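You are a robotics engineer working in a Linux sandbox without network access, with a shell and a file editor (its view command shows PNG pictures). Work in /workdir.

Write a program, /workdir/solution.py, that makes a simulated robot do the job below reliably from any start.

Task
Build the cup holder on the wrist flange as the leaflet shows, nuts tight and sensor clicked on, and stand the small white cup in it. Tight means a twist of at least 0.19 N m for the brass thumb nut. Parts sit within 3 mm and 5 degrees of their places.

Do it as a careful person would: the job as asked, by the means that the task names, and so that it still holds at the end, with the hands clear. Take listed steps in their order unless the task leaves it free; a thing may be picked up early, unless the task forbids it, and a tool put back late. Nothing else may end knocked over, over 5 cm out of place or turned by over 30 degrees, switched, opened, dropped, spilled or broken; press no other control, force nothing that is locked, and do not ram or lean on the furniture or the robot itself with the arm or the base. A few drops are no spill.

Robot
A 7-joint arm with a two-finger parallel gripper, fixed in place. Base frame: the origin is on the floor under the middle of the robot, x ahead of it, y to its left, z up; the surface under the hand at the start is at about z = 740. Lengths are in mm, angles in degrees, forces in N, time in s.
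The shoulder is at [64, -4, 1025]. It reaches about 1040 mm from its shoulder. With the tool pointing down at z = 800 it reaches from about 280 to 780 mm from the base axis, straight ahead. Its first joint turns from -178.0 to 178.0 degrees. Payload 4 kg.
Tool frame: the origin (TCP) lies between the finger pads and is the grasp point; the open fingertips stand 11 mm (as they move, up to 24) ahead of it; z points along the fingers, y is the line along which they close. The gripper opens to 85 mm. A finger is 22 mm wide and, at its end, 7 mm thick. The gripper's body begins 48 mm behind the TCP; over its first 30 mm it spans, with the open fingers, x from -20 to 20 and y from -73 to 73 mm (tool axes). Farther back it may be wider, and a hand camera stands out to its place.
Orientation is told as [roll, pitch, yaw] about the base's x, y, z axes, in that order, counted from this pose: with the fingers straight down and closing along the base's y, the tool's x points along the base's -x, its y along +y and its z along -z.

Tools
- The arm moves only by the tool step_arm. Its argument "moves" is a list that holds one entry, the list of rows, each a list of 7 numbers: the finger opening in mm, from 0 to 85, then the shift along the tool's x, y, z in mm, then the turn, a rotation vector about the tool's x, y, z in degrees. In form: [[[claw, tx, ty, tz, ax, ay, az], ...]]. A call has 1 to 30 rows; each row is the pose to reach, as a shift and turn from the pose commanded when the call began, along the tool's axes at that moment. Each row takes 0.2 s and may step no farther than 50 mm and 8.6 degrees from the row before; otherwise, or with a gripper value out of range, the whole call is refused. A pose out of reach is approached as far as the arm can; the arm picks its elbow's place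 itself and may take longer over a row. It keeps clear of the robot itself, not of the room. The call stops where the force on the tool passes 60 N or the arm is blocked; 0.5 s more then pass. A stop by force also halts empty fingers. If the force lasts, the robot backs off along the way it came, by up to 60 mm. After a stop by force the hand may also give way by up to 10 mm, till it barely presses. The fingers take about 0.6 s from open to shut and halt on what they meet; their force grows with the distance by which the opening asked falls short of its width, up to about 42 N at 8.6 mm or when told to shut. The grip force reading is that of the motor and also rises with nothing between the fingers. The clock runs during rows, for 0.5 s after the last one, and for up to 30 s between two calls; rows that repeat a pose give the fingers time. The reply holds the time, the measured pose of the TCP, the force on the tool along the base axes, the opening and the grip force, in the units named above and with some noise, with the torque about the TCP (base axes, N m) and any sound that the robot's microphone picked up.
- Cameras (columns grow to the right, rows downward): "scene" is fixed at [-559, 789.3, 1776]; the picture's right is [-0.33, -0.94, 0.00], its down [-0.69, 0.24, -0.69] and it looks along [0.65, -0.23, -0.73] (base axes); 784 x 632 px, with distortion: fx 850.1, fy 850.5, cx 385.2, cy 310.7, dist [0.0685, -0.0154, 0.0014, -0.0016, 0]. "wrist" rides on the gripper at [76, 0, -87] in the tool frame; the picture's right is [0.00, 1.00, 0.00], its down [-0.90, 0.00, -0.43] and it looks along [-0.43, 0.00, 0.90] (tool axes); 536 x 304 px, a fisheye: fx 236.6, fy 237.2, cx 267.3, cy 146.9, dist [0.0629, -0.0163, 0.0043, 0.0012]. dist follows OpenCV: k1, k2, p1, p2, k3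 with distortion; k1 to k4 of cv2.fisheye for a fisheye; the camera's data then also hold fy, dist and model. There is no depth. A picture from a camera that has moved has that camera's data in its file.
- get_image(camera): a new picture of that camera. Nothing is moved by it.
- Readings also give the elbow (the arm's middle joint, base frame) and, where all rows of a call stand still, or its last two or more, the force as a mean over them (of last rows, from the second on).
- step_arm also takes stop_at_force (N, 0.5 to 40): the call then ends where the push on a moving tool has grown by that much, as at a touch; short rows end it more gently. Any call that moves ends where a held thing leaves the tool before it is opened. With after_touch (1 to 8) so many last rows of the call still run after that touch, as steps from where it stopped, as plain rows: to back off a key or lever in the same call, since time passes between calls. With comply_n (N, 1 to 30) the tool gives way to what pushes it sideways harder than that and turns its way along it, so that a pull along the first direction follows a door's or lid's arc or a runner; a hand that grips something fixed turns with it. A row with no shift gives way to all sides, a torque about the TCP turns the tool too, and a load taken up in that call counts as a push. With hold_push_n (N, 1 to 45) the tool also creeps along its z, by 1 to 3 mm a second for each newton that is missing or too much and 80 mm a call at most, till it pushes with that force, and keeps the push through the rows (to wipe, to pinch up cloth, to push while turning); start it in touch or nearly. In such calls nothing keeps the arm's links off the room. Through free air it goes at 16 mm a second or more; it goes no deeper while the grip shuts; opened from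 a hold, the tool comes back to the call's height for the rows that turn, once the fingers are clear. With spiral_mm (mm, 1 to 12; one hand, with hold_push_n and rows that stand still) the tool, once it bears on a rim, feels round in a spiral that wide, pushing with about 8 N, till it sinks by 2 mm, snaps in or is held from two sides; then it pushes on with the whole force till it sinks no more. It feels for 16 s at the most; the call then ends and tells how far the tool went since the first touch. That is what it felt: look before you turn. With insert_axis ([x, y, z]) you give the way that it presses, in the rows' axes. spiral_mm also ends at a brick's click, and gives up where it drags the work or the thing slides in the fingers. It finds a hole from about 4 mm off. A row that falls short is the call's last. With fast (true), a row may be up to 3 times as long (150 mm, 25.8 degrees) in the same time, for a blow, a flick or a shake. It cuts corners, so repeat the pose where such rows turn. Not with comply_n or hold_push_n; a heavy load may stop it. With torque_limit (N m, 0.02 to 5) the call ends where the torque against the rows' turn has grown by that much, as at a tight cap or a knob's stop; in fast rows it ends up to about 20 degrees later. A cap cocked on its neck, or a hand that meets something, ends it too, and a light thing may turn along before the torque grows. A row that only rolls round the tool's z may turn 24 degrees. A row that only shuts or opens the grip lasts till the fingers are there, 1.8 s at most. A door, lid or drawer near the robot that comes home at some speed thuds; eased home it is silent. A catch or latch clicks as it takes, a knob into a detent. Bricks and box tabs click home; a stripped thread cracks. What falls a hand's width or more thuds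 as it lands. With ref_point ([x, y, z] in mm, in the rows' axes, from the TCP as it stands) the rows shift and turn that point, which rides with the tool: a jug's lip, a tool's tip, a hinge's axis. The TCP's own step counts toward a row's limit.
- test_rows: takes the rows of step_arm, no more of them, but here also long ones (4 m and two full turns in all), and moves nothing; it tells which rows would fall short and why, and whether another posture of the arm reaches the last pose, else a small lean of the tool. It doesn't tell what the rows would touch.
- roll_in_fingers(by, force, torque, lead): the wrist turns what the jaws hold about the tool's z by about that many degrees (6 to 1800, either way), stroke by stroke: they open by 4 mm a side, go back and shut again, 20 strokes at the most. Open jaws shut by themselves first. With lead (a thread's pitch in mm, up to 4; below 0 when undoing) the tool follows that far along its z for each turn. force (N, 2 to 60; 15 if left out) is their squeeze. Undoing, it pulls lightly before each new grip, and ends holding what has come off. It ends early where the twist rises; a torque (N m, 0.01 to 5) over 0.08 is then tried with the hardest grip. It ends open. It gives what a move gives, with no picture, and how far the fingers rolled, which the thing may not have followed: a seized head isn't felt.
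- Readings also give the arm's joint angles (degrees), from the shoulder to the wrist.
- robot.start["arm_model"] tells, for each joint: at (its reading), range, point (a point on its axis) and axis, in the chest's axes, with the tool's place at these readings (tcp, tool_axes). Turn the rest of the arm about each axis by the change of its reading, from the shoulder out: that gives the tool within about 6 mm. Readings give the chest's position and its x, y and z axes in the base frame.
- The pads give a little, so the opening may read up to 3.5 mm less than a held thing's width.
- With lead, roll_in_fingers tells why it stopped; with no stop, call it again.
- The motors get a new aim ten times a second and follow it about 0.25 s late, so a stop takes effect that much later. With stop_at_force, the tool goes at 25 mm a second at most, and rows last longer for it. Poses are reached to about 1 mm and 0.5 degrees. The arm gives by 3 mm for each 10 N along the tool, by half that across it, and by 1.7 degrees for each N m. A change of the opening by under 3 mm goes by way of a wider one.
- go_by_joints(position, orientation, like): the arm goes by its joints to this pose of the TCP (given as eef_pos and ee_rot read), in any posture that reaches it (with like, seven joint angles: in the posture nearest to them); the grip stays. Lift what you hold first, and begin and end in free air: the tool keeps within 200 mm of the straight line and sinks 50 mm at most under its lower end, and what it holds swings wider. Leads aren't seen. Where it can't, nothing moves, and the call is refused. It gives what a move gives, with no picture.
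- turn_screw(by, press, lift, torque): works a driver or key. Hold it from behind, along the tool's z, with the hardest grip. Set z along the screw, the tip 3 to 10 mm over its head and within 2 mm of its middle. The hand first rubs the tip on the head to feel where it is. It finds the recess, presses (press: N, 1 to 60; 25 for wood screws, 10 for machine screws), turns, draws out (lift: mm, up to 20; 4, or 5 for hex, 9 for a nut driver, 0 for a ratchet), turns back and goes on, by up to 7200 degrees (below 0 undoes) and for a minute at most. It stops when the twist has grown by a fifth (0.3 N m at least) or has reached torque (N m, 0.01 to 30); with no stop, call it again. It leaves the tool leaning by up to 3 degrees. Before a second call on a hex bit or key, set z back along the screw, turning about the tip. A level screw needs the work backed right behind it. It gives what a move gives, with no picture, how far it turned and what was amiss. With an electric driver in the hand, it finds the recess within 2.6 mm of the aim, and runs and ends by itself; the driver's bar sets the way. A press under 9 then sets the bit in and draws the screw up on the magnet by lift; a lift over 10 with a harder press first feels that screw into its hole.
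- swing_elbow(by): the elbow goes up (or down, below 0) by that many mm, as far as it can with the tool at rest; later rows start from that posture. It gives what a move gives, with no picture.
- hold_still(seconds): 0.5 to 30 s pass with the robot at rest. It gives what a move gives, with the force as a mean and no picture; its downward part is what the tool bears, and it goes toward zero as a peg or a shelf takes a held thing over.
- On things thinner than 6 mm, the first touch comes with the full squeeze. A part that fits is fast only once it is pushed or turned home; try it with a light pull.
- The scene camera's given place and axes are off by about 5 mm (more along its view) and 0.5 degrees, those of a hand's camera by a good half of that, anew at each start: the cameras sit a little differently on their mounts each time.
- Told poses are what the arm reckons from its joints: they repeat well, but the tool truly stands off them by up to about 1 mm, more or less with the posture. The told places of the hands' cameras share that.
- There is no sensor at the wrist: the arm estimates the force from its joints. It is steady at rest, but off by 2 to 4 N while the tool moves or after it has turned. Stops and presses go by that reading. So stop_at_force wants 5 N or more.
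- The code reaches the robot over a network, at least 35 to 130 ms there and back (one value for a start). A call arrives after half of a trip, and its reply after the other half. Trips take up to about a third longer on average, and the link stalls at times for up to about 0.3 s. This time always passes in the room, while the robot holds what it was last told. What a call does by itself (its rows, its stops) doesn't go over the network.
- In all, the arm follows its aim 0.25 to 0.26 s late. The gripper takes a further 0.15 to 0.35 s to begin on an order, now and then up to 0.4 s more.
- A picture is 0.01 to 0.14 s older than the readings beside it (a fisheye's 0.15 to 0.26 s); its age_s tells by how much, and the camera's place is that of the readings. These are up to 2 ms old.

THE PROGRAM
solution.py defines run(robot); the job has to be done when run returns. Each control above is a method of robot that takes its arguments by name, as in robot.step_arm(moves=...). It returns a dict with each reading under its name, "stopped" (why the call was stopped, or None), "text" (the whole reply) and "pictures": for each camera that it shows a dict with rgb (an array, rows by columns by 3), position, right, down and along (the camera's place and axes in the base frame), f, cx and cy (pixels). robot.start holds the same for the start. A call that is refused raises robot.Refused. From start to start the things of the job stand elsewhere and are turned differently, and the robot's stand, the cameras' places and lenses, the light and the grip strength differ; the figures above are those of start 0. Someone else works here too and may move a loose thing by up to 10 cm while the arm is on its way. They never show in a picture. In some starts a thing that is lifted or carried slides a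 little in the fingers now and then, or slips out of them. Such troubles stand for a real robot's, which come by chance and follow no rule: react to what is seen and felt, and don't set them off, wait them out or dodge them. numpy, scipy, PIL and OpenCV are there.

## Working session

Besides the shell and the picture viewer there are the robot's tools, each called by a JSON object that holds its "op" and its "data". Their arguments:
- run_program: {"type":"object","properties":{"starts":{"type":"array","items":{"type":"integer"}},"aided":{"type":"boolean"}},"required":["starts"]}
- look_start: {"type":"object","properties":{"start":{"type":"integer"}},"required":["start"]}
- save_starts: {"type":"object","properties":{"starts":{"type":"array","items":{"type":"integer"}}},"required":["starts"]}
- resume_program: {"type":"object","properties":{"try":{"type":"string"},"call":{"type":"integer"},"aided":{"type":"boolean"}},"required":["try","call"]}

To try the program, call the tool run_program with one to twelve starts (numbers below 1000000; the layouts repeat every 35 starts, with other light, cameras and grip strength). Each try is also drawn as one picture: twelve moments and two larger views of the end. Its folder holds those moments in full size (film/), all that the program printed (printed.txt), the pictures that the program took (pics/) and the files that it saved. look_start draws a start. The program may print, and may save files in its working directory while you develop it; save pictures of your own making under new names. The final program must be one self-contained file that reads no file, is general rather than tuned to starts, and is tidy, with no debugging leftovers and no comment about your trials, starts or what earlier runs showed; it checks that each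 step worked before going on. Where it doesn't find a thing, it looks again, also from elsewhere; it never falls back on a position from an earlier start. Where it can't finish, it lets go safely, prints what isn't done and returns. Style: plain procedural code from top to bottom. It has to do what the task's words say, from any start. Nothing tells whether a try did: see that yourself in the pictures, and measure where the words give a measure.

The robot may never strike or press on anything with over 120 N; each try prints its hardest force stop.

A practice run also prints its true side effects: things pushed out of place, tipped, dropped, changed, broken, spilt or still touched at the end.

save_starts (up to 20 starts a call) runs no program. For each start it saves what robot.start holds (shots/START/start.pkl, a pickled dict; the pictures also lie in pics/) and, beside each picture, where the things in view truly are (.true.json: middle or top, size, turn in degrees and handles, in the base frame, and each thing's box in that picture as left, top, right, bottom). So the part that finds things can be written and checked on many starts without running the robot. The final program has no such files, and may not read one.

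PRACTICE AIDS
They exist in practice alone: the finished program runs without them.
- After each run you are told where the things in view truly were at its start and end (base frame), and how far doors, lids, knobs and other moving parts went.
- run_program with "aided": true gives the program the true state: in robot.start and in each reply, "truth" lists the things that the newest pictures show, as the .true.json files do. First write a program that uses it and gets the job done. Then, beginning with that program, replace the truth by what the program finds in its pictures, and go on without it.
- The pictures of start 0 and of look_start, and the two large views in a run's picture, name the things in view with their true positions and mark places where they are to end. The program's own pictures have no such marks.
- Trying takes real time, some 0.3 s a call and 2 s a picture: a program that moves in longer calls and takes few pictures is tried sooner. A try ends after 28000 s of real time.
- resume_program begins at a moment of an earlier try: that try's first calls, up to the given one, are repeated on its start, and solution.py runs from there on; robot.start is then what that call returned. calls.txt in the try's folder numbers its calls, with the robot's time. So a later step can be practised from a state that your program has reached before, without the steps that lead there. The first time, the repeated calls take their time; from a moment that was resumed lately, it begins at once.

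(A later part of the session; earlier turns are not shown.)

```bash
cd /workdir && cat src/c_motion.py src/z_dev.py src/x_drop.py
```

```text
# ---------------------------------------------------------------- motion

class Trouble(Exception):
    """A step did not work as it should."""


class Impasse(Trouble):
    """A trouble that a new attempt seldom mends."""


def hand():
    return np.r_[state['reading']['eef_pos'], state['reading']['ee_rot']]


def near(a, b, distance, angle):
    return np.linalg.norm(a[:3] - b[:3]) < distance and abs(wrap(a[3:] - b[3:])).max() < angle


def note(reply, aim=None):
    """Keeps the reply, and follows the pose that the arm was last told, which rows count from."""
    state['reading'] = reply
    if aim is None or not near(aim, hand(), 2, 2):
        state['aim'], state['free moves'] = hand(), 0
    else:
        state['free moves'] += 1
        state['aim'] = compose(aim, compose(inverse(aim), hand()) * max(1 / state['free moves'], 0.15))
    dev_reply(reply)  #DEV
    return reply


def rows_for(poses):
    rows, last = [], np.zeros(3)
    for pose in poses:
        step = compose(inverse(state['aim']), pose)
        turn = Rotation.from_matrix(axes(step)).as_rotvec(degrees=True)
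        last = turn if np.linalg.norm(turn - last) < 180 else turn * (1 - 360 / np.linalg.norm(turn))
        rows.append(np.r_[state['opening'], DOWN @ step[:3], DOWN @ last].tolist())
    return [rows]


def follow(poses, **options):
    """Runs through the poses. Gives True where a touch ended the move early."""
    for first in range(0, len(poses), 20):
        chunk = poses[first:first + 20]
        reply = state['robot'].step_arm(moves=rows_for(chunk), **options)
        note(reply, None if reply['stopped'] else chunk[-1])
        check_hold()
        if reply['stopped'] and options:
            return True
        if reply['stopped'] or 'out of reach' in reply['text'] and not near(hand(), chunk[-1], 3, 2):
            raise Trouble('the arm did not get through (%s)' % (reply['stopped'] or 'out of reach'))
    return False


def between(start, end, pace):
    turn = Rotation.from_matrix(axes(start).T @ axes(end)).as_rotvec()
    count = int(max(np.linalg.norm(end[:3] - start[:3]) / pace, np.degrees(np.linalg.norm(turn)) / 8)) + 1
    return [pose_of(start[:3] + share * (end - start)[:3], axes(start) @ Rotation.from_rotvec(share * turn).as_matrix())
            for share in np.arange(1, count + 1) / count]


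def move(*poses, pace=30):
    starts = (state['aim'],) + poses
    follow([row for start, end in zip(starts, poses) for row in between(start, end, pace)])


def feel(pose, pace=2.5, force=6):
    """Goes slowly to the pose. Gives True where the hand touched something first."""
    return follow(between(state['aim'], pose, pace), stop_at_force=force)


def press(force):
    """Bears straight down with that force, feeling round for the way in."""
    note(state['robot'].step_arm(moves=rows_for([state['aim']] * 8), hold_push_n=force, spiral_mm=3))
    check_hold()


def grip(opening):
    """Sets the fingers and gives the width that they come to."""
    state['opening'] = opening
    return note(state['robot'].step_arm(moves=rows_for([state['aim']] * 2)), state['aim'])['width']


def check_hold():
    if state['held'] and (state['reading']['width'] < state['held']['width'] - 2.5
                          or 'left' in str(state['reading']['stopped'])):
        name, state['held'] = state['held']['name'], None
        places[name] = upright(*hand()[:2], TABLE)
        doubtful.add(name)
        raise Trouble('the %s slipped out of the fingers' % name)


def look():
    note(state['robot'].hold_still(seconds=0.5), state['aim'])
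    reply = state['robot'].get_image(camera='wrist')
    dev_picture(reply)  #DEV
    return make_view(reply['pictures']['wrist'], hand(), state['reading']['width'])


def backed(pose, distance):
    """The hand's pose, drawn back along its fingers."""
    return compose(pose, upright(0, 0, distance))


def safe_height():
    """The TCP's height at which the fingers and what they hold pass over everything."""
    top = max(TABLE + 150, places['cup'][2] + 105 if 'cup' in places else 0)
    held = state['held']
    return top + max(27, np.linalg.norm(held['pose'][[1, 2]]) + 5 if held else 0)


def over(pose):
    return raised(pose, max(safe_height() - pose[2], 0))


def from_shoulder(pose):
    offset = pose[:2] - state['shoulder'][:2]
    return np.hypot(*offset), bearing(offset)


def posture(pose):
    """With the elbow up: the wrist's radius, its distance from the shoulder, and the last two joints' angles."""
    wrist = backed(pose, 309.5)
    (radius, azimuth), height = from_shoulder(wrist), wrist[2] - state['shoulder'][2]
    stretch = np.hypot(radius, height)
    bend = np.degrees(np.arccos(np.clip((stretch ** 2 + 314 ** 2 - 421 ** 2) / (2 * 314 * stretch), -1, 1)))
    level, upward = heading(bearing([radius, height]) - bend)
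    forearm = np.r_[level * heading(azimuth), upward] @ axes(pose)
    return radius, stretch, np.degrees(np.arccos(-forearm[2])), wrap(180 - bearing(forearm))


def flat_roll(pose):
    """The last joint's angle with the hand hanging straight down at the pose's place and yaw."""
    return wrap(180 + pose[5] - from_shoulder(pose)[1])


def arm_strain(pose):
    """How awkward the pose and the one over it are for the arm; infinite where they are beyond it."""
    radii, stretches, bends, rolls = np.transpose([posture(pose), posture(over(pose))])
    rolls = np.r_[rolls, flat_roll(pose)]
    stretch, roll = stretches.max(), abs(rolls).max()
    if stretch > 728 or radii.min() < 230 or bends.max() > 114 or roll > 168 or np.ptp(rolls) > 90:
        return np.inf
    excesses = np.array([roll - 140, stretch - 700, bends.max() - 104, 2 * (32 - bends.min())])
    return roll / 10 + excesses.clip(0).sum()


def route(target):
    """Poses that swing the hand round the shoulder to the target, near enough to pass the leaflet,
    and turn it the way that the last joint has room for."""
    start = state['aim']
    (radius, azimuth), (end_radius, end_azimuth) = from_shoulder(start), from_shoulder(target)
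    swing, joint = wrap(end_azimuth - azimuth), state['reading']['joint angles'][6]
    turn = swing + flat_roll(target) - joint - wrap(flat_roll(start) - joint)
    first = np.r_[radius, azimuth, start[2:]]
    last = np.r_[end_radius, azimuth + swing, target[2:5], start[5] + turn]
    stops = [first, last]
    if abs(swing) > 8 or abs(turn) > 60 and max(abs(start[4]), abs(target[4])) > 5:
        stops[1:1] = [np.r_[min(stop[0], 620), stop[1:3], 0, 0, stop[5]] for stop in stops]
    poses = []
    for a, b in zip(stops, stops[1:]):
        change = abs(b - a)
        length = np.linalg.norm([change[0], np.radians(change[1]) * max(a[0], b[0]), change[2]])
        for stop in np.linspace(a, b, int(max(length / 40, np.linalg.norm(change[3:]) / 8) + 0.99) + 1)[1:]:
            poses.append(np.r_[state['shoulder'][:2] + stop[0] * heading(stop[1]), stop[2:]])
    return poses + [target]


def in_reach(poses):
    few = poses[:-1][::max(3, len(poses) // 25 + 1)] + poses[-1:]
    reply = state['robot'].test_rows(moves=rows_for(few))
    dev_log('test', reply['text'][:200]) if 'fall short' in reply['text'] else None  #DEV
    return 'fall short' not in reply['text']


def go_elbow_up(target):
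    joints = [from_shoulder(target)[1], 30, 0, 70, 0, 80, flat_roll(target)]
    try:
        reply = state['robot'].go_by_joints(position=target[:3].tolist(), orientation=wrap(target[3:]).tolist(),
                                            like=[float(angle) for angle in joints])
    except state['robot'].Refused as refusal:
        raise Trouble('the arm finds no way (%s)' % refusal)
    state['free moves'] = 9
    if note(reply, target)['stopped']:
        raise Trouble('the arm did not get through (%s)' % reply['stopped'])
    check_hold()


def rise():
    if state['aim'][2] < safe_height() - 3:
        move(over(state['aim']))


def travel(target):
    rise()
    if abs(state['reading']['joint angles'][2]) > 40:
        note(state['robot'].swing_elbow(by=300), state['aim'])
        check_hold()
    if not in_reach(route(target)):
        high = [upright(*(state['shoulder'][:2] + np.clip(radius, 330, 560) * heading(azimuth)), TABLE + 260, pose[5])
                for pose in (state['aim'], target) for radius, azimuth in [from_shoulder(pose)]]
        if in_reach(route(high[0])):
            follow(route(high[0]))
        go_elbow_up(high[1])
        if not in_reach(route(target)):
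            go_elbow_up(target)
    follow(route(target))




import pickle, time, sys, traceback
np.set_printoptions(precision=2, suppress=True, linewidth=250)
DEV = dict(f=None, n=0, t0=time.time())
SKIP = ('time_s', 'eef_pos', 'ee_rot', 'wrist_force', 'wrist_torque', 'width', 'gripper_force', 'joint angles', 'elbow', 'chest position', 'chest axes', "joints allow a turn about the tool's z of", 'mean force')


def dev_log(*a):
    if DEV['f'] is None:
        DEV['f'] = open('out.txt', 'w')
    print('#', *a, file=DEV['f'], flush=True)


def dev_reply(r):
    who = [f.name for f in traceback.extract_stack()[:-2] if f.filename == traceback.extract_stack()[-1].filename][-3:]
    extra = [l for l in r['text'].split('\n') if l.split(':')[0] not in SKIP]
    dev_log('   ', '>'.join(who), r['time_s'], r['eef_pos'], r['ee_rot'], 'F', r['wrist_force'], 'Tz', r['wrist_torque'][2], 'w', r['width'], r['gripper_force'], 'j', [round(r['joint angles'][i]) for i in (2, 4, 5, 6)], extra or '', r.get('stopped') or '', dev_truth(r))


def dev_truth(r):
    held = state.get('held')
    if not held or not r.get('truth'):
        return ''
    key = {'spacer': 'plate'}.get(kind_of(held['name']), kind_of(held['name']))
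    ts = [t for t in r['truth'] if t['name'].endswith(key)]
    if not ts:
        return ''
    t = min(ts, key=lambda t: np.linalg.norm(np.array(t['centre']) - hand()[:3]))
    return 'HELD %s %s tilt %d' % (key, np.round(put(inverse(hand()), t['centre']), 1), t['tilt'])


def dev_picture(r):
    DEV['n'] += 1
    assert DEV['n'] < 230, 'too many pictures'
    with open('views.pkl', 'ab') as f:
        pickle.dump(dict(n=DEV['n'], picture=r['pictures']['wrist'], hand=hand(), width=state['reading']['width'], truth=r.get('truth'), mount=state['mount'], held=state['held'], places=dict(places), mounted=list(mounted), colour=state.get('table colour')), f)
    dev_log('picture', DEV['n'], 'wall %d' % (time.time() - DEV['t0']))
    if r.get('truth'):
        dev_log('      truth', ' '.join('%s%s/%d/%d' % (t['name'].split()[-1], [round(c) for c in t['centre']], t['yaw'], t['tilt']) for t in r['truth'] if apart(t['centre'], hand()) < 130))


def dev_look():
    look()


def dev_yaw():
    return [(t['yaw'], t['centre'][2]) for t in state['reading'].get('truth') or [] if 'nut' in t['name'] and apart(t['centre'], hand()) < 10]


_insert, DROPPED = insert, set()


def insert(name):
    if name not in DROPPED and name in DROPS:
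        DROPPED.add(name)
        rng = np.random.default_rng(int(places['stand'][0] * 1000) + len(DROPPED))
        path = route(over(compose(seat_of(name), inverse(state['held']['pose']))))[:20]
        k = int(len(path) * rng.uniform(0.0, 0.6))
        rows = rows_for(path[:k + 5])
        for row in rows[0][k:]:
            row[0] = min(85, state['held']['opening'] + 5)
        state['opening'] = rows[0][-1][0]
        state['held'] = None
        note(state['robot'].step_arm(moves=rows))
        places[name] = upright(*hand()[:2], TABLE)
        doubtful.add(name)
        raise Trouble('TEST DROP of the %s' % name)
    _insert(name)


DROPS = ('pin', 'first nut', 'sensor', 'liner', 'cup')
```

```bash
cd /workdir && cat src/d_work.py
```

```text
# ---------------------------------------------------------------- finding the things

LOOSE = ['arm', 'spacer', 'liner', 'cup', 'block', 'first nut', 'second nut', 'sensor', 'pin']
SURE = {'arm': 0.75, 'spacer': 0.68, 'liner': 0.5, 'cup': 0.8, 'block': 0.5, 'nut': 0.55, 'sensor': 0.45, 'pin': 0.45}


def screens(floor):
    """The things that can hide a part on that level."""
    return ['leaflet'] + (['stand'] + mounted if floor < TABLE + 30 else [])


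def sweep():
    """Pictures of the whole work area from above."""
    views = []
    for offset in (-5, 10, 25, 40, -20, -35, -50):
        azimuth = bearing(state['centre']) + offset
        pose = np.r_[540 * heading(azimuth), TABLE + 320, 0, 12, azimuth - 90]
        try:
            travel(pose) if views or 'stand' in places else go_elbow_up(pose)
            views.append(look())
        except Trouble as trouble:
            print('Left out a view:', trouble)
    return views


def views_round(point, height, turns, offset=0):
    """Pictures from over the point, or from as near as the hand gets, with the hand at those turns."""
    (radius, azimuth), points, views = from_shoulder(point), obstacles(None), []
    rise()
    state['opening'] = 85
    for yaw in azimuth + np.array(turns):
        for reach in np.arange(max(radius, 310), 280, -15):
            pose = upright(*(state['shoulder'][:2] + reach * heading(azimuth) - offset * heading(yaw)), height, yaw)
            if arm_strain(pose) < 45 and clearance(pose, 85, points) > 12:
                travel(pose)
                views.append(look())
                break
    if not views:
        raise Trouble('the hand finds no place to look from')
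    return views


def survey():
    """Finds the stand, measures it and the camera's mount from all sides, and finds all the rest."""
    far = sweep()
    state['table colour'] = table_colour(far, state['centre'])
    facing = bearing(state['centre']) - 90 + np.arange(-72, 73, 4)
    stand, score = search(LOOKS['stand'], far, state['centre'], 320, yaws=facing)
    dev_log('stand', stand, score)  #DEV
    if score < 0.55:
        raise Trouble('the tool stand is not in sight')
    places['stand'] = stand
    places['leaflet'], _ = search(LOOKS['leaflet'], far, put(stand, [0, 180, 0]), 200,
                                  yaws=stand[5] + np.arange(-40, 41, 2))
    slack, mount_slack = (7, 7, 0, 0, 0, 7), (4, 4, 4, 0.55, 0.55, 0.55)
    stand, mount, _ = fit(EDGES['stand'], far, stand, slack, reaches=(5, 4, 3, 2), mount_slack=mount_slack)
    dev_log('far fit', stand, mount)  #DEV
    state['mount'] = mount
    close = views_round(stand, TABLE + 200, (-60, -140, -220, -300))
    stand, mount, share = fit(EDGES['stand'], far + close, stand, slack, reaches=(6, 5, 4, 3, 2, 1.5, 1.5),
                              mount_slack=mount_slack)
    dev_log('near fit', stand, mount, share)  #DEV
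    state['mount'], places['stand'] = mount, stand
    if share < 0.4:
        raise Trouble('the tool stand could not be measured')
    for name in LOOSE:
        places[name], score = search(LOOKS[kind_of(name)], far + close, stand, 520, screens(TABLE),
                                     obstacles(name), YAWS.get(name, [0]))
        dev_log('found', name, places[name], score)  #DEV
    spread = put(inverse(stand), obstacles(None))[:, :2]
    state['table'] = spread.min(axis=0), spread.max(axis=0)


def measure(name, views, pose):
    """Fits a thing at its known roll. Gives its pose and the share of its edges that agree."""
    kind, roll = kind_of(name), roll_of(name, pose)
    floor = floor_of(kind, pose)
    if not roll:
        slack = (5, 5, 4 * (floor > TABLE + 30 and len(views) > 2), 0, 0, 5 * (kind in YAWS))
        return fit(EDGES[kind], views, pose, slack, screens(floor))[::2]
    slack = (5, 5, 0, 0, 0, 0) if roll == 180 else (5, 0, 5, 0, 12, 0)
    pose, _, share = fit(FALLEN_EDGES[kind], views, pose, slack, screens(floor), (6, 4, 3, 2, 1.5, 1.5))
    return resting(kind, (*pose[:2], floor), roll, pose[5]), share


def lamp_amiss(view, pose):
    """How plainly the sensor's green lamp is not at the end that the pose takes for its top (0 to 1)."""
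    ray = view['position'] - middle('sensor', pose)
    facing = axes(pose)[:, 2] @ ray / np.linalg.norm(ray)
    pixels = project(view, put(pose, ring(1.5, 22 * (facing > 0), n=6)))
    green = sample(cues(view)['green'], pixels).max()
    dev_log('   lamp', round(facing, 2), round(green, 2))  #DEV
    return ramp(facing * (1 - 2 * green), 0.2, 0.6) * sample(open_sight(view), pixels).min()


def best_rest(name, views, guesses):
    """Fits each guess as it is and turned end for end. Gives the pose that agrees best, and its share."""
    kind, rated = kind_of(name), []
    rolls = [roll_of(name, guess) for guess in guesses]
    twins = [turned(kind, guess, roll if roll % 180 else 180 - roll, guess[5] + 180)
             for guess, roll in zip(guesses, rolls) if roll or 180 in ROLLS.get(kind, [])]
    for guess in guesses + twins:
        pose, share = measure(name, views, guess)
        merit = share + 0.06 * (axes(pose)[:, 2] @ axes(places[name])[:, 2] > 0.8)
        if kind == 'sensor':
            merit -= 0.4 * np.mean([lamp_amiss(view, pose) for view in views])
        dev_log('   rest', name, pose, 'share %.2f merit %.2f' % (share, merit))  #DEV
        rated.append((merit, pose, share))
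    return max(rated, key=lambda entry: entry[0])[1:]


def likely_poses(name, views, point, half, tried=()):
    """Where round the point the thing shows best, standing or lying, on the table, on the stand's foot
    or on its top. Each find is a score, which is over 1 where it is likely, and a pose."""
    kind, stand, finds = kind_of(name), places['stand'], []
    taken, areas = np.vstack([obstacles(name), *tried]), [(upright(*point[:2], TABLE), half)]
    if apart(point, stand) < half + 70:
        top = 80 + 12 * len({'spacer', 'arm'} & set(mounted))
        areas += [(raised(stand, height), 70) for height in (8, top)]
    for centre, span in areas:
        pose, score = search(LOOKS[kind], views, centre, span, screens(centre[2]), taken, YAWS.get(kind, [0]))
        finds.append((score / SURE[kind], pose))
        if kind in ROLLS:
            pose, score = search(lying_look(kind), views, centre, span, screens(centre[2]), taken, range(0, 360, 10))
            finds.append((score / 0.65, resting(kind, pose, ROLLS[kind][1], pose[5])))
    dev_log('   likely', name, [(round(float(s), 2), p.round()) for s, p in finds])  #DEV
    return sorted(finds, key=lambda find: -find[0])


def spot(name, view, half, least_share=0.45):
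    """Follows a thing whose way of resting is known, and notes where it is."""
    kind, guess, score = kind_of(name), places[name], 1
    if not roll_of(name) and guess[2] < TABLE + 1:
        guess, score = search(LOOKS[kind], [view], guess, half, screens(TABLE), obstacles(name), YAWS.get(kind, [0]))
    pose, share = measure(name, [view], guess) if score > SURE[kind] else (guess, 0)
    dev_log('spot', name, pose, round(score, 2), round(share, 2), 'moved %.1f' % apart(pose, places[name]))  #DEV
    if share > least_share:
        places[name] = pose
    return share > least_share


def examine(name, point):
    """Looks closely from three sides whether the thing is at the point, and notes how it rests."""
    kind, views = kind_of(name), views_round(point, safe_height(), (-90, -180, -270), 30)
    guesses = [pose for score, pose in likely_poses(name, views, point, 50)[:3] if score > 0.95]
    guesses += [turned(kind, pose, pose[3], pose[5] + turn) for pose in guesses if pose[3] for turn in (45, 90, 135)]
    if apart(point, seat_of(name)) < 50:
        guesses += [raised(seat_of(name), height) for height in (0, 5)]
    pose, share = best_rest(name, views, guesses) if guesses else (None, 0)
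    dev_log('examined', name, pose, round(share, 2))  #DEV
    if share > 0.42:
        places[name] = pose
        doubtful.discard(name)
    return share > 0.42


def seek(name):
    """Looks for a thing at its last known place, then round about, then over the whole table."""
    last, views, tried = places[name], [], []
    if examine(name, last):
        return
    for centre, half in ((last, 220), (places['stand'], 520)):
        views += views_round(centre, TABLE + 280, (-90, -180, -270)) + (sweep() if views else [])
        for some in [views] * 3 + [[view] for view in views]:
            score, guess = likely_poses(name, some, centre, half, tried)[0]
            if score > 1 and len(tried) < 10:
                if examine(name, guess):
                    return
                tried.append(put(guess, np.vstack([SOLIDS[kind_of(name)], ring(12, 8)])))
    raise Impasse('the %s is not in sight' % name)


# ---------------------------------------------------------------- handling the parts

# The width between the pads, the opening to go down with, the opening that holds, the fingertips'
# height on the upright part, and the heights between which its flanks take the pads.
GRIPS = {'pin': (12, 30, 0, 24, (12, 38)), 'spacer': (56, 72, 0, 3, (0, 12)), 'arm': (24, 42, 0, 3, (0, 12)),
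         'nut': (24, 40, 0, 5, (5, 14)), 'sensor': (16, 32, 0, 11, (6, 21)), 'liner': (60, 74, 0, 16, (15, 24)),
         'cup': (57, 74, 52, 39, (50, 56))}
TILTS = (0, 5, 10, 20, 30, 40, 50, 60, -5, -10, -20, -30)

# Each part's seat in the stand's axes (x towards the ring, y along the studs), and the height at which
# its underside meets the first hole, stud or peg on the way there.
SEATS = {'pin': (upright(0, 0, 68, -90), 80), 'spacer': (upright(0, 0, 80, -90), 116.5),
         'arm': (upright(0, 0, 92), 116.5), 'first nut': (upright(0, 30, 104, -90), 116.5),
         'second nut': (upright(0, -30, 104, -90), 116.5), 'sensor': (upright(44.5, 0, 104), 112),
         'liner': (upright(92, 0, 86), 100), 'cup': (upright(92, 0, 89.5), 110)}


def seat_of(name):
    return compose(places['stand'], SEATS[name][0])


def obstacles(but, things=None):
    things = places if things is None else things
    return np.vstack([put(pose, SOLIDS[kind_of(name)]) for name, pose in things.items() if name != but])


def clearance(pose, opening, points):
    """The least distance from the hand, on its way straight down, to the points and the table."""
    body = backed(pose, 150)
    points = points[np.hypot(*(points - body[:3])[:, :2].T) < 130 + 230 * np.sin(np.radians(abs(pose[4])))]
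    points = (points - np.arange(0, 160, 10)[:, None, None] * UP).reshape(-1, 3)
    local = (points[points[:, 2] > TABLE] - pose[:3]) @ axes(pose) @ DOWN
    local[:, 1] = abs(local[:, 1])
    local = local[(abs(local[:, 0] - 20) < 110) & (local[:, 1] < 100) & (local[:, 2] < 50)][:, None]
    boxes = np.vstack([finger_boxes(opening), HAND_BOXES])
    gaps = np.maximum(np.maximum(boxes[:, 0] - local, local - boxes[:, 1]), 0)
    corners = np.array([corner for box in HAND_BOXES for corner in itertools.product(*box.T)])
    return np.linalg.norm(gaps, axis=2).min(initial=put(pose, corners @ DOWN)[:, 2].min() - TABLE)


def off_floor(tips, floor):
    """The fingertips' pose, raised till their lower corners pass over the floor."""
    return raised(tips, max(floor + 2 + 11 * np.sin(np.radians(abs(tips[4]))) - tips[2], 0))


def upright_grasps(name):
    """The ways to take an upright part. Each has a cost, the fingertips' pose, the width and the opening,
    the spin that brings a round part's axes into line with the hand, and the roll to set the part down
    at, which is None where it can be mounted from that grasp."""
    kind = kind_of(name)
    width, opening, _, height, _ = GRIPS[kind]
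    if kind == 'arm':
        holds = [(yaw / 18, (x, 0, yaw), width, opening, x == 44) for x in (44, 40, 49) for yaw in (0, 180)]
        holds += [(5, (0, y, yaw), 56, 72, False) for y in (-28, 28) for yaw in (90, 270)]
    elif kind == 'spacer':
        holds = [(abs(x) / 4, (x, 0, yaw), width, opening, x == 0) for x in (0, -20, 20) for yaw in (0, 180)]
        holds += [(20, (0, 0, yaw + skew), width, 85, False) for skew in (-22, 22) for yaw in (0, 180)]
    else:
        yaws = np.arange(0, 360, 15) + places['stand'][5] - places[name][5]
        holds = [(3 * abs(shift) + less, (*(shift * heading(yaw)), yaw), width, opening - less, shift == 0)
                 for yaw in yaws for less in (0, 7) for shift in ((0, -6, 6) if width < 30 else (0,))]
    for (cost, (x, y, yaw), width, opening, central), tilt in itertools.product(holds, TILTS):
        tips = np.r_[[x, y] - 4 * np.sin(np.radians(tilt)) * heading(yaw), height, 0, tilt, yaw]
        goal = None if central and tilt == 0 else 0
        tips = off_floor(compose(places[name], tips), places[name][2])
        yield cost + abs(tilt) + 60 * (goal == 0), tips, width, opening, yaw, goal


def fallen_grasps(name):
    """The ways to take a part that lies or is upside down; those that turn it up a stage cost less."""
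    kind, roll = kind_of(name), roll_of(name)
    width, opening, _, _, span = GRIPS[kind]
    flank, floor = line(span[0] * UP, span[1] * UP, 10), floor_of(kind, places[name])
    better = ROLLS[kind][ROLLS[kind].index(roll) - 1]
    for spin in range(0, 360, 20) if roll == 180 else (0, 180) if kind == 'pin' else [0]:
        part = turned(kind, places[name], roll, places[name][5] + spin)
        for side, tilt, goal, less in itertools.product((-90, 90), TILTS, (better, roll), (0, 7)):
            tips = off_floor(backed(np.r_[put(part, flank.mean(axis=0)), 0, tilt, part[5] + side], -8), floor)
            turn = compose(resting(kind, floor * UP, goal, part[5]), inverse(part))
            after = compose(turn, tips)
            if abs(after[3]) < 1 and -46 < after[4] < 66:
                tips = compose(inverse(turn), off_floor(after, floor))
                on_pad = put(inverse(tips), put(part, flank))
                cover = np.mean((abs(on_pad[:, 0]) < 10) & (on_pad[:, 2] > 1))
                cost = 80 + abs(tilt) if goal == roll else max(-35 - after[4], 0)
                if cover > 0.2:
                    yield cost + less + 30 * (1 - cover), tips, width, opening - less, spin, goal
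    if roll == 90:
        length = PROFILES[kind][-1][1]
        for side, tilt in itertools.product((0, 180), TILTS):
            tips = np.r_[middle(kind, places[name])[:2], floor, 0, tilt, places[name][5] + side]
            yield 110 + abs(tilt), off_floor(tips, floor), length, length + 14, 0, roll


def plan_grasp(name, things=None, barred=()):
    """The handiest grasp that is in reach and keeps the hand clear of everything else, or None."""
    others, best, least = obstacles(name, things), None, np.inf
    ways = fallen_grasps(name) if roll_of(name) else upright_grasps(name)
    for cost, tips, width, opening, spin, goal in sorted(ways, key=lambda way: way[0]):
        if cost >= least:
            break
        pose = backed(tips, fingertip(width))
        cost += arm_strain(pose) + abs(wrap(pose[5] - state['aim'][5])) / 25
        if cost >= least or any(near(pose, bad, 15, 4) for bad in barred):
< truncated lines 277-295 >
...if (arm_strain(start) < np.inf and clearance(start, 0, points) > 2
                and all(clearance(start + k * step, 0, others) > 4 for k in range(5))
                and all(room_round(name, was + k * step) > 5 for k in range(1, 5)) and on_table(name, was + 4 * step)):
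            break
    else:
        doubtful.add(name)
        raise Impasse('the hand cannot get at the %s' % name)
    dev_log('draw out', name, start)  #DEV
    rise()
    state['opening'] = 0
    travel(over(start))
    move(raised(start, points[:, 2].max() - floor + 10))
    doubtful.add(name)
    if not feel(start):
        feel(start + 4 * step, pace=5, force=15)
        places[name] = was + upright(*(hand() - start)[:2] - gap * heading(yaw), 0)
        move(state['aim'] - step / 4)


def close_in(name, grasp, high):
    """Comes down on the part, looks once more and shuts the fingers on it. Gives True where it is held."""
    kind, planned = kind_of(name), places[name]
    state['opening'] = grasp['opening']
    tips = backed(grasp['pose'], -fingertip(grasp['width']))
    move(over(grasp['pose']), raised(grasp['pose'], solid(name)[:, 2].max() - tips[2] + 16))
    low = look()
    seen, share = measure(name, [low], planned)
    dev_log('low', seen, share)  #DEV
    if share < 0.3 or apart(seen, planned) > 3:
        return False
    places[name] = seen = best_rest(name, [high, low], [seen])[0]
    if not near(seen, planned, 4, 20):
        return False
    pose = compose(seen, compose(inverse(planned), grasp['pose']))
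    feel(pose, pace=4)
    if not near(hand(), pose, 2.5, 3):
        return False
    held = abs(grip(GRIPS[kind][2]) - grasp['width'] + 1) < 3.5
    if held and kind in YAWS and grasp['goal'] is None:
        again, share = measure(name, [look()], seen)
        dev_log('gripped', again - seen, share)  #DEV
        held = share > 0.4 and near(again, seen, 4, 5)
    if not held:
        grip(grasp['opening'])
    return held


def pick_up(name):
    """Takes the part from the table. Gives True where it can be mounted from this grasp."""
    kind, barred = kind_of(name), []
    for _ in range(10):
        if name in doubtful:
            seek(name)
        grasp = plan_grasp(name, barred=barred)
        if not grasp:
            draw_out(name)
            continue
        dev_log('grasp', name, grasp)  #DEV
        rise()
        state['opening'] = grasp['opening']
        try:
            travel(over(grasp['pose']))
            high = look()
            for other in SEATS:
                if other != name and other not in mounted and apart(places[other], places[name]) < 200:
                    spot(other, high, 110, least_share=0.65)
            if not spot(name, high, 120):
                doubtful.add(name)
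                continue
            better = plan_grasp(name, barred=barred)
            if not better or not near(over(better['pose']), hand(), 20, 20):
                continue
            grasp = better
            if not in_reach([over(grasp['pose']), grasp['pose']]):
                raise Trouble('the grasp is out of reach')
            if close_in(name, grasp, high):
                break
            doubtful.add(name)
        except Trouble as trouble:
            print('Trying another grasp:', trouble)
            dev_log('BARRED', trouble)  #DEV
            barred.append(grasp['pose'])
    else:
        raise Impasse('the %s could not be taken' % name)
    roll, part = roll_of(name), places.pop(name)
    if kind in ROLLS:
        part = turned(kind, part, roll, part[5] + grasp['spin'])
    inside = compose(inverse(hand()), part)
    if grasp['goal'] is None:
        inside[[1, 5]] = 0, 180 * round(inside[5] / 180)
    state['held'] = dict(grasp, name=name, pose=inside, width=state['reading']['width'])
    dev_log('held', state['held'])  #DEV
    move(raised(state['aim'], 6), over(raised(state['aim'], 6)), pace=20)
    return grasp['goal'] is None


def let_go():
    """Opens the fingers and draws them off the part."""
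    held, state['held'] = state['held'], None
    places[held['name']] = compose(hand(), held['pose'])
    grip(held['opening'])
    rise()


def room_round(name, pose):
    """The gap, seen from above, between the part at that pose and all else, the arm's seat included."""
    points = np.vstack([obstacles(name), put(seat_of('arm'), SOLIDS['arm'])])
    return cKDTree(points[:, :2]).query(put(pose, SOLIDS[kind_of(name)])[:, :2])[0].min()


def on_table(name, pose):
    """Whether the part at that pose is about within the span of table that the things were found on."""
    local = put(inverse(places['stand']), put(pose, SOLIDS[kind_of(name)]))[:, :2]
    return np.all((local > state['table'][0] - 10) & (local < state['table'][1] + 10))


def free_spots(held):
    """Poses for the held part on the table, roomy and near ones first."""
    name, stand, (low, high) = held['name'], places['stand'], state['table']
    rest, rated = resting(kind_of(name), TABLE * UP, held['goal'] or 0, 0), []
    holder = compose(rest, inverse(held['pose']))
    for point in put(stand, slab(low[0], high[0], low[1], 120, 0, 25)):
        radius, azimuth = from_shoulder(point)
        if not (300 < radius < 660 and azimuth < 95 and apart(point, stand) > 130):
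            continue
        for turn in (0, -45, 45, -90, 90):
            pose = rest + upright(*point[:2], 0, azimuth + 180 + turn - holder[5])
            strain = arm_strain(compose(pose, inverse(held['pose'])))
            room = room_round(name, pose) if strain < np.inf and on_table(name, pose) else 0
            if room > 15:
                rated.append((apart(pose, hand()) - 12 * min(room, 60) + 8 * max(radius - 600, 0) + 3 * strain, pose))
    return [pose for _, pose in sorted(rated, key=lambda entry: entry[0])]


def gets_on(name, pose):
    """Whether the part, once it rests at that pose, can be taken so as to be mounted or turned up."""
    places[name] = pose
    grasp, roll = plan_grasp(name), roll_of(name)
    del places[name]
    return grasp and grasp['goal'] != roll and grasp['cost'] < 50


def put_down():
    """Sets the held part down on a free patch of the table, where the next grasp is easy."""
    held, name, points = state['held'], state['held']['name'], obstacles(None)
    spots = [(part, compose(part, inverse(held['pose']))) for part in free_spots(held)]
    spots = list(itertools.islice((spot for spot in spots if clearance(spot[1], held['opening'], points) > 8), 60))
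    for part, pose in itertools.chain((spot for spot in spots if gets_on(name, spot[0])), spots):
        dev_log('put down', part, pose)  #DEV
        if not any(near(pose, bad, 40, 20) for bad in held.setdefault('barred', [])):
            break
    else:
        raise Trouble('there is no free patch for the %s' % name)
    held['barred'].append(pose)
    travel(over(pose))
    move(raised(pose, 20))
    feel(raised(pose, -4), pace=2)
    move(raised(state['aim'], 0.7))
    let_go()
    places[name] = resting(kind_of(name), (*places[name][:2], TABLE), part[3], part[5])
    if abs(pose[4]) > 25 or part[3]:
        doubtful.add(name)


def clear_the_way():
    """Moves those parts away from the stand that would be hard to take once their turn has come."""
    waiting = [name for name in SEATS if name not in mounted]
    for name in waiting[:0:-1] * 2:
        if min(apart(places[name], places['stand']), apart(places[name], seat_of('cup'))) < 150:
            later = dict(places, **{other: seat_of(other) for other in waiting[:waiting.index(name)]})
            then, now = plan_grasp(name, later), plan_grasp(name)
            if now and (not then or then['cost'] > now['cost'] + 25):
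                pick_up(name)
                put_down()


# ---------------------------------------------------------------- assembling

def gauge():
    """Looks how far the held part has slid down in the fingers. Gives the picture and the part's pose."""
    held, view = state['held'], look()
    kind, expected = kind_of(held['name']), compose(hand(), held['pose'])
    slack = (0.3 if kind in ('pin', 'nut', 'sensor') else 2, 0.3, 4, 0, 0, 0)
    part, _, share = max((fit(EDGES[kind], [view], raised(expected, -drop), slack) for drop in (0, 4, 8)),
                         key=lambda result: result[2])
    dev_log('in hand', compose(inverse(expected), part), round(share, 2))  #DEV
    slid = expected[2] - part[2]
    if share < 0.3 or apart(part, expected) > 3 or not -3 < slid < GRIPS[kind][4][1] - GRIPS[kind][3] - 3:
        raise Trouble('the %s has shifted in the fingers' % held['name'])
    return view, part


def liner_miss(view, liner):
    """How far the ring is from under the held liner, both taken from one picture."""
    places['liner'] = liner
    hidden = ['liner', 'first nut', 'second nut', 'sensor']
    arm, _, share = fit(EDGES['arm'], [view], seat_of('arm'), (1, 1, 1, 0, 0, 1), hidden)
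    del places['liner']
    miss = put(arm, [SEATS['liner'][0][0], 0, 0]) - liner[:3]
    dev_log('liner miss', miss, round(share, 2))  #DEV
    return np.clip(miss[:2], -2.5, 2.5) * (share > 0.4)


def insert(name):
    """Lowers the held part onto its seat; a nut as far as the start of the thread."""
    kind, held = kind_of(name), state['held']
    seat = raised(seat_of(name), 6 * (kind == 'nut'))
    drop = TABLE + SEATS[name][1] + 12 - seat[2]
    if kind == 'spacer':
        held['pose'][5] = 0
    hover = raised(compose(seat, inverse(held['pose'])), drop)

    def is_home():
        """The sensor's click tells; else the part's height, by where the hand stopped or by a new look."""
        if kind == 'sensor':
            state['clicked'] = 'snap' in state['reading']['text']
            return state['clicked']
        height = hand()[2] - view['hand'][2] + part[2] - seat[2]
        dev_log('short', round(height, 1))  #DEV
        return height < (12 if kind == 'cup' else 2.5) or gauge()[1][2] < seat[2] + 2.5

    travel(over(hover))
    for _ in range(3 if kind == 'liner' else 1):
        move(hover)
        view, part = gauge()
        if kind == 'liner':
            hover[:2] = state['aim'][:2] + liner_miss(view, part)
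            move(hover)
        feel(raised(hover, -drop - 3))
        if is_home():
            return
    if kind not in ('liner', 'cup'):
        press(25 if kind == 'sensor' else 12)
        if is_home():
            return
    raise Trouble('the %s does not go onto its seat' % name)


def roll_on(by):
    """Rolls the nut on in the fingers. Gives True where it stopped against the twist that is asked."""
    reply = note(state['robot'].roll_in_fingers(by=by, lead=1, torque=1.6 * TIGHT))
    dev_log('rolled', reply['stopped'], dev_yaw())  #DEV
    why = reply['stopped'] or ''
    return 'torque asked' in why or any(float(twist) >= TIGHT for twist in re.findall(r'([\d.]+) N m', why))


def tighten(name):
    """Runs the nut down its stud, gives it a turn with the hardest grip, and tries its twist again."""
    pose = backed(raised(seat_of(name), 5), fingertip(24))
    pose[5] = from_shoulder(pose)[1] + 240
    for by in (1800,) * 5 + (720,) * 4:
        if near(hand() * [1, 1, 1, 0, 0, 0], pose * [1, 1, 1, 0, 0, 0], 12, 1) and not roll_on(by):
            continue
        state['opening'] = 40
        travel(over(pose))
        move(raised(pose, 16))
        feel(pose)
        grip(0)
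        follow(between(state['aim'], state['aim'] + upright(0, 0, 0, -60), 9))
        grip(34)
        if roll_on(360):
            return
    doubtful.add(name)
    raise Impasse('the %s does not come tight' % name)


def sits(name):
    """Whether the part was last seen on its seat; a nut may still be at the start of the thread."""
    miss = places[name] - seat_of(name)
    return (np.hypot(*miss[:2]) < 2.5 and -3 < miss[2] < (9 if kind_of(name) == 'nut' else 3)
            and not roll_of(name) and (name != 'sensor' or state['clicked']))


def check_seat(name):
    """Looks whether the part is on its seat, if need be from three more sides."""
    kind, seat, view = kind_of(name), seat_of(name), look()
    part, share = measure(name, [view], seat)
    score = search(LOOKS[kind], [view], seat, 6, yaws=[seat[5]])[1]
    dev_log('on seat', name, part - seat, round(share, 2), round(score, 2))  #DEV
    if share > 0.45 and score > SURE[kind] / 2 and near(part, seat, 3, 5):
        return True
    doubtful.add(name)
    return examine(name, seat) and sits(name) and places[name][2] < seat[2] + 3


def install(name):
    """Mounts one part. After a trouble it goes on from wherever the part is then."""
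    patience = 16
    while patience > 0:
        patience -= 1
        try:
            if state['held']:
                put_down()
            for other in sorted(doubtful):
                seek(other)
            if not sits(name):
                if name in ('pin', 'arm'):
                    clear_the_way()
                if not pick_up(name):
                    continue
                insert(name)
                opening, state['held'], places[name] = state['held']['opening'], None, seat_of(name)
                if kind_of(name) != 'nut':
                    grip(opening)
            if kind_of(name) == 'nut':
                tighten(name)
            rise()
            if not check_seat(name):
                raise Trouble('the %s is not on its seat' % name)
            places[name] = seat_of(name)
            mounted.append(name)
            return
        except Trouble as trouble:
            print('Trying again:', trouble)
            dev_log('TROUBLE', trouble)  #DEV
            patience -= 5 * isinstance(trouble, Impasse)
    raise Trouble('the %s could not be mounted' % name)


def stand_down():
    """Leaves what the hand holds on a free patch, or else straight below, and draws the hand back."""
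    for step in (put_down, lambda: feel(raised(state['aim'], -200)), let_go):
        try:
            if state['held']:
                step()
        except Trouble as trouble:
            print('While letting go:', trouble)
    try:
        rise()
    except Trouble as trouble:
        print('While drawing back:', trouble)


def run(robot):
    places.clear()
    mounted.clear()
    doubtful.clear()
    scene, model = robot.start['pictures']['scene'], robot.start['arm_model']
    state.update(robot=robot, opening=85, held=None, clicked=False, mount=np.zeros(6),
                 shoulder=np.add(robot.start['chest position'], model['point'][1]),
                 centre=scene['position'] + scene['along'] * (TABLE - scene['position'][2]) / scene['along'][2])
    note(robot.start)
    try:
        survey()
        for name in SEATS:
            install(name)
        move(raised(state['aim'], 40))
        print('The cup holder is built and the cup stands in it.')
    except Trouble as trouble:
        print('Stopped:', trouble)
        stand_down()
        print('Not done:', ', '.join(name for name in SEATS if name not in mounted))
```

```bash
cd /workdir && sed -n 272,300p src/d_work.py; cat summ.py; cat vis.py; ls runs | tail -30
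```

```text
        if cost >= least:
            break
        pose = backed(tips, fingertip(width))
        cost += arm_strain(pose) + abs(wrap(pose[5] - state['aim'][5])) / 25
        if cost >= least or any(near(pose, bad, 15, 4) for bad in barred):
            continue
        room = clearance(pose, opening, others)
        room = min(room, clearance(pose, width, others)) if room > 1 else room
        cost += 2 * max(9 - room, 0) ** 2
        if room > 1 and cost < least and (opening == 85 or clearance(pose, opening, solid(name)) > 1.5):
            best, least = dict(pose=pose, width=width, opening=opening, spin=spin, goal=goal, cost=cost), cost
    return best


def draw_out(name):
    """Hooks the shut fingers behind a part that cannot be gripped, and draws it to where it can."""
    was, points, others = places[name], solid(name), obstacles(name)
    centre, floor = points.mean(axis=0), points[:, 2].min()
    for turn, tilt, gap in itertools.product((0, -45, 45, -90, 90, -135, 135), TILTS[:8], (14, 22, 30)):
        yaw = from_shoulder(centre)[1] + 180 + turn
        behind = centre[:2] + (((points - centre)[:, :2] @ heading(yaw)).min() - gap) * heading(yaw)
        start = backed(off_floor(np.r_[behind, floor + 3, 0, tilt, yaw], floor), fingertip(0))
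        step = upright(*(20 * heading(yaw)), 0)
        if (arm_strain(start) < np.inf and clearance(start, 0, points) > 2
                and all(clearance(start + k * step, 0, others) > 4 for k in range(5))
                and all(room_round(name, was + k * step) > 5 for k in range(1, 5)) and on_table(name, was + 4 * step)):
            break
    else:
        doubtful.add(name)
import sys,re,glob
for d in sorted(glob.glob('runs/%s*'%sys.argv[1])):
    line=''; held=[]; txt=open(d+'/out.txt').read().split('\n')
    pics=[l for l in txt if l.startswith('# picture')]
    print('==',d,pics[-1][2:] if pics else '', 'tests',sum(l.startswith('# test') for l in txt))
    def flush():
        global line,held
        if line:
            h=[]
            for x in held:
                if not h or max(abs(a-b) for a,b in zip(x,h[-1]))>2.2: h.append(x)
            print(line,'|',' -> '.join('(%.0f,%.0f,%.0f t%d)'%tuple(x) for x in h[:6]) if len(h)>1 else '')
        line='';held=[]
    num=lambda s:[float(x) for x in re.findall(r'-?\d+\.?\d*(?:e-?\d+)?',s.replace('float64','').replace('float32',''))]
    for l in txt:
        if l.startswith('# held'): flush(); line=l.split("'name': '")[1].split("'")[0].split()[-1][:4].ljust(4)+' w'+l.split("'width': ")[1].split(',')[0]+' g'+l.split("'goal': ")[1].split(',')[0]
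        elif l.startswith('# in hand'): v=num(l); line+=' ih %.1f %.1f %.2f'%(v[0],v[2],v[6])
        elif l.startswith('# short'): line+=' short %.1f'%num(l)[0]
        elif l.startswith('# liner miss'): line+=' miss %.1f %.1f'%tuple(num(l)[:2])
        elif l.startswith('# on seat'): v=num(l); line+=' seat %.1f %.1f y%.1f %.2f %.2f'%(v[0],v[1],v[5],v[6],v[7])
        elif l.startswith('# rolled'): line+=' r' if 'None' in l else ' ROLL'+l[l.index('['):].strip()*('[' in l)+('' if 'torque asked' in l else l[8:70])
        elif l.startswith('# put down') and not line.endswith('PUT'): line+=' PUT'
        elif l.startswith('# examined'): line+=' EX(%s %s)'%(l.split()[2][:3],'none' if 'None' in l else 'r%d z%d %.2f'%(num(l)[3],num(l)[2],num(l)[6]))
        elif l.startswith('# draw out'): line+=' DRAW'
        elif l.startswith('# spot') and num(l)[-1]>8 and num(l)[-2]>.45: line+=' MOVED(%s %.0f)'%(l.split()[2][:3],num(l)[-1])
        elif l.startswith('# TROUBLE') or l.startswith('# BARRED'): line+=' !!'+l[2:]
        if '>press ' in l: line+=' SPIRAL'
        if 'HELD' in l: held.append(num(l.split('HELD')[1]))
    flush()
import pickle,glob,sys
from solution import *
import solution as S, geo
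S.dev_log=lambda *a:None
def load(run):
    f=open(sorted(glob.glob(f'/workdir/runs/{run}*/views.pkl'),key=len)[0],'rb'); D={}
    while 1:
        try: d=pickle.load(f)
        except EOFError: return D
        d['view']=make_view(d['picture'],d['hand'],d['width']); D[d['n']]=d
def use(d):
    state['mount']=d['mount']; state['table colour']=d['colour']; places.clear(); places.update(d['places']); mounted[:]=d['mounted']
    return d['view']
def crop(view,samples,pose,size=360,text='',scr=()):
    sight=open_sight(view,scr); pts,found,n,w=find_edges(view,sight,samples,pose,state['mount'],1.5)
    al=project(view,put(pose,samples[:,:3])); uv=project(view,put(pose,pts)); c=(al.min(0)+al.max(0))/2; k=size/2/max(np.ptp(al,axis=0).max()*.7,14)
    M=np.array([[k,0,size/2-k*c[0]],[0,k,size/2-k*c[1]]]); im=cv2.warpAffine(view['rgb']*(.6+.4*sight[...,None]),M,(size,size),flags=cv2.INTER_CUBIC).clip(0,255).astype(np.uint8)
    for u,f,ww in zip(uv@M[:,:2].T+M[:,2],found@M[:,:2].T+M[:,2],w):
        cv2.circle(im,(int(u[0]*16),int(u[1]*16)),20,(255,0,0),-1,cv2.LINE_AA,4)
        if ww>.3: cv2.circle(im,(int(f[0]*16),int(f[1]*16)),14,(0,255,0),-1,cv2.LINE_AA,4)
    cv2.putText(im,text,(4,14),0,.5,(0,255,255),1); return im
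017_start3
017_start31
017_start8
018_start11
018_start13
018_start14
018_start16
018_start17
018_start2
018_start28
018_start3
018_start4
018_start5
018_start7
018_start9
019_start11
019_start2
020_start0
020_start11
020_start2
021_start100
021_start101
021_start102
021_start15
021_start17
021_start27
021_start28
021_start3
021_start7
021_start9
```

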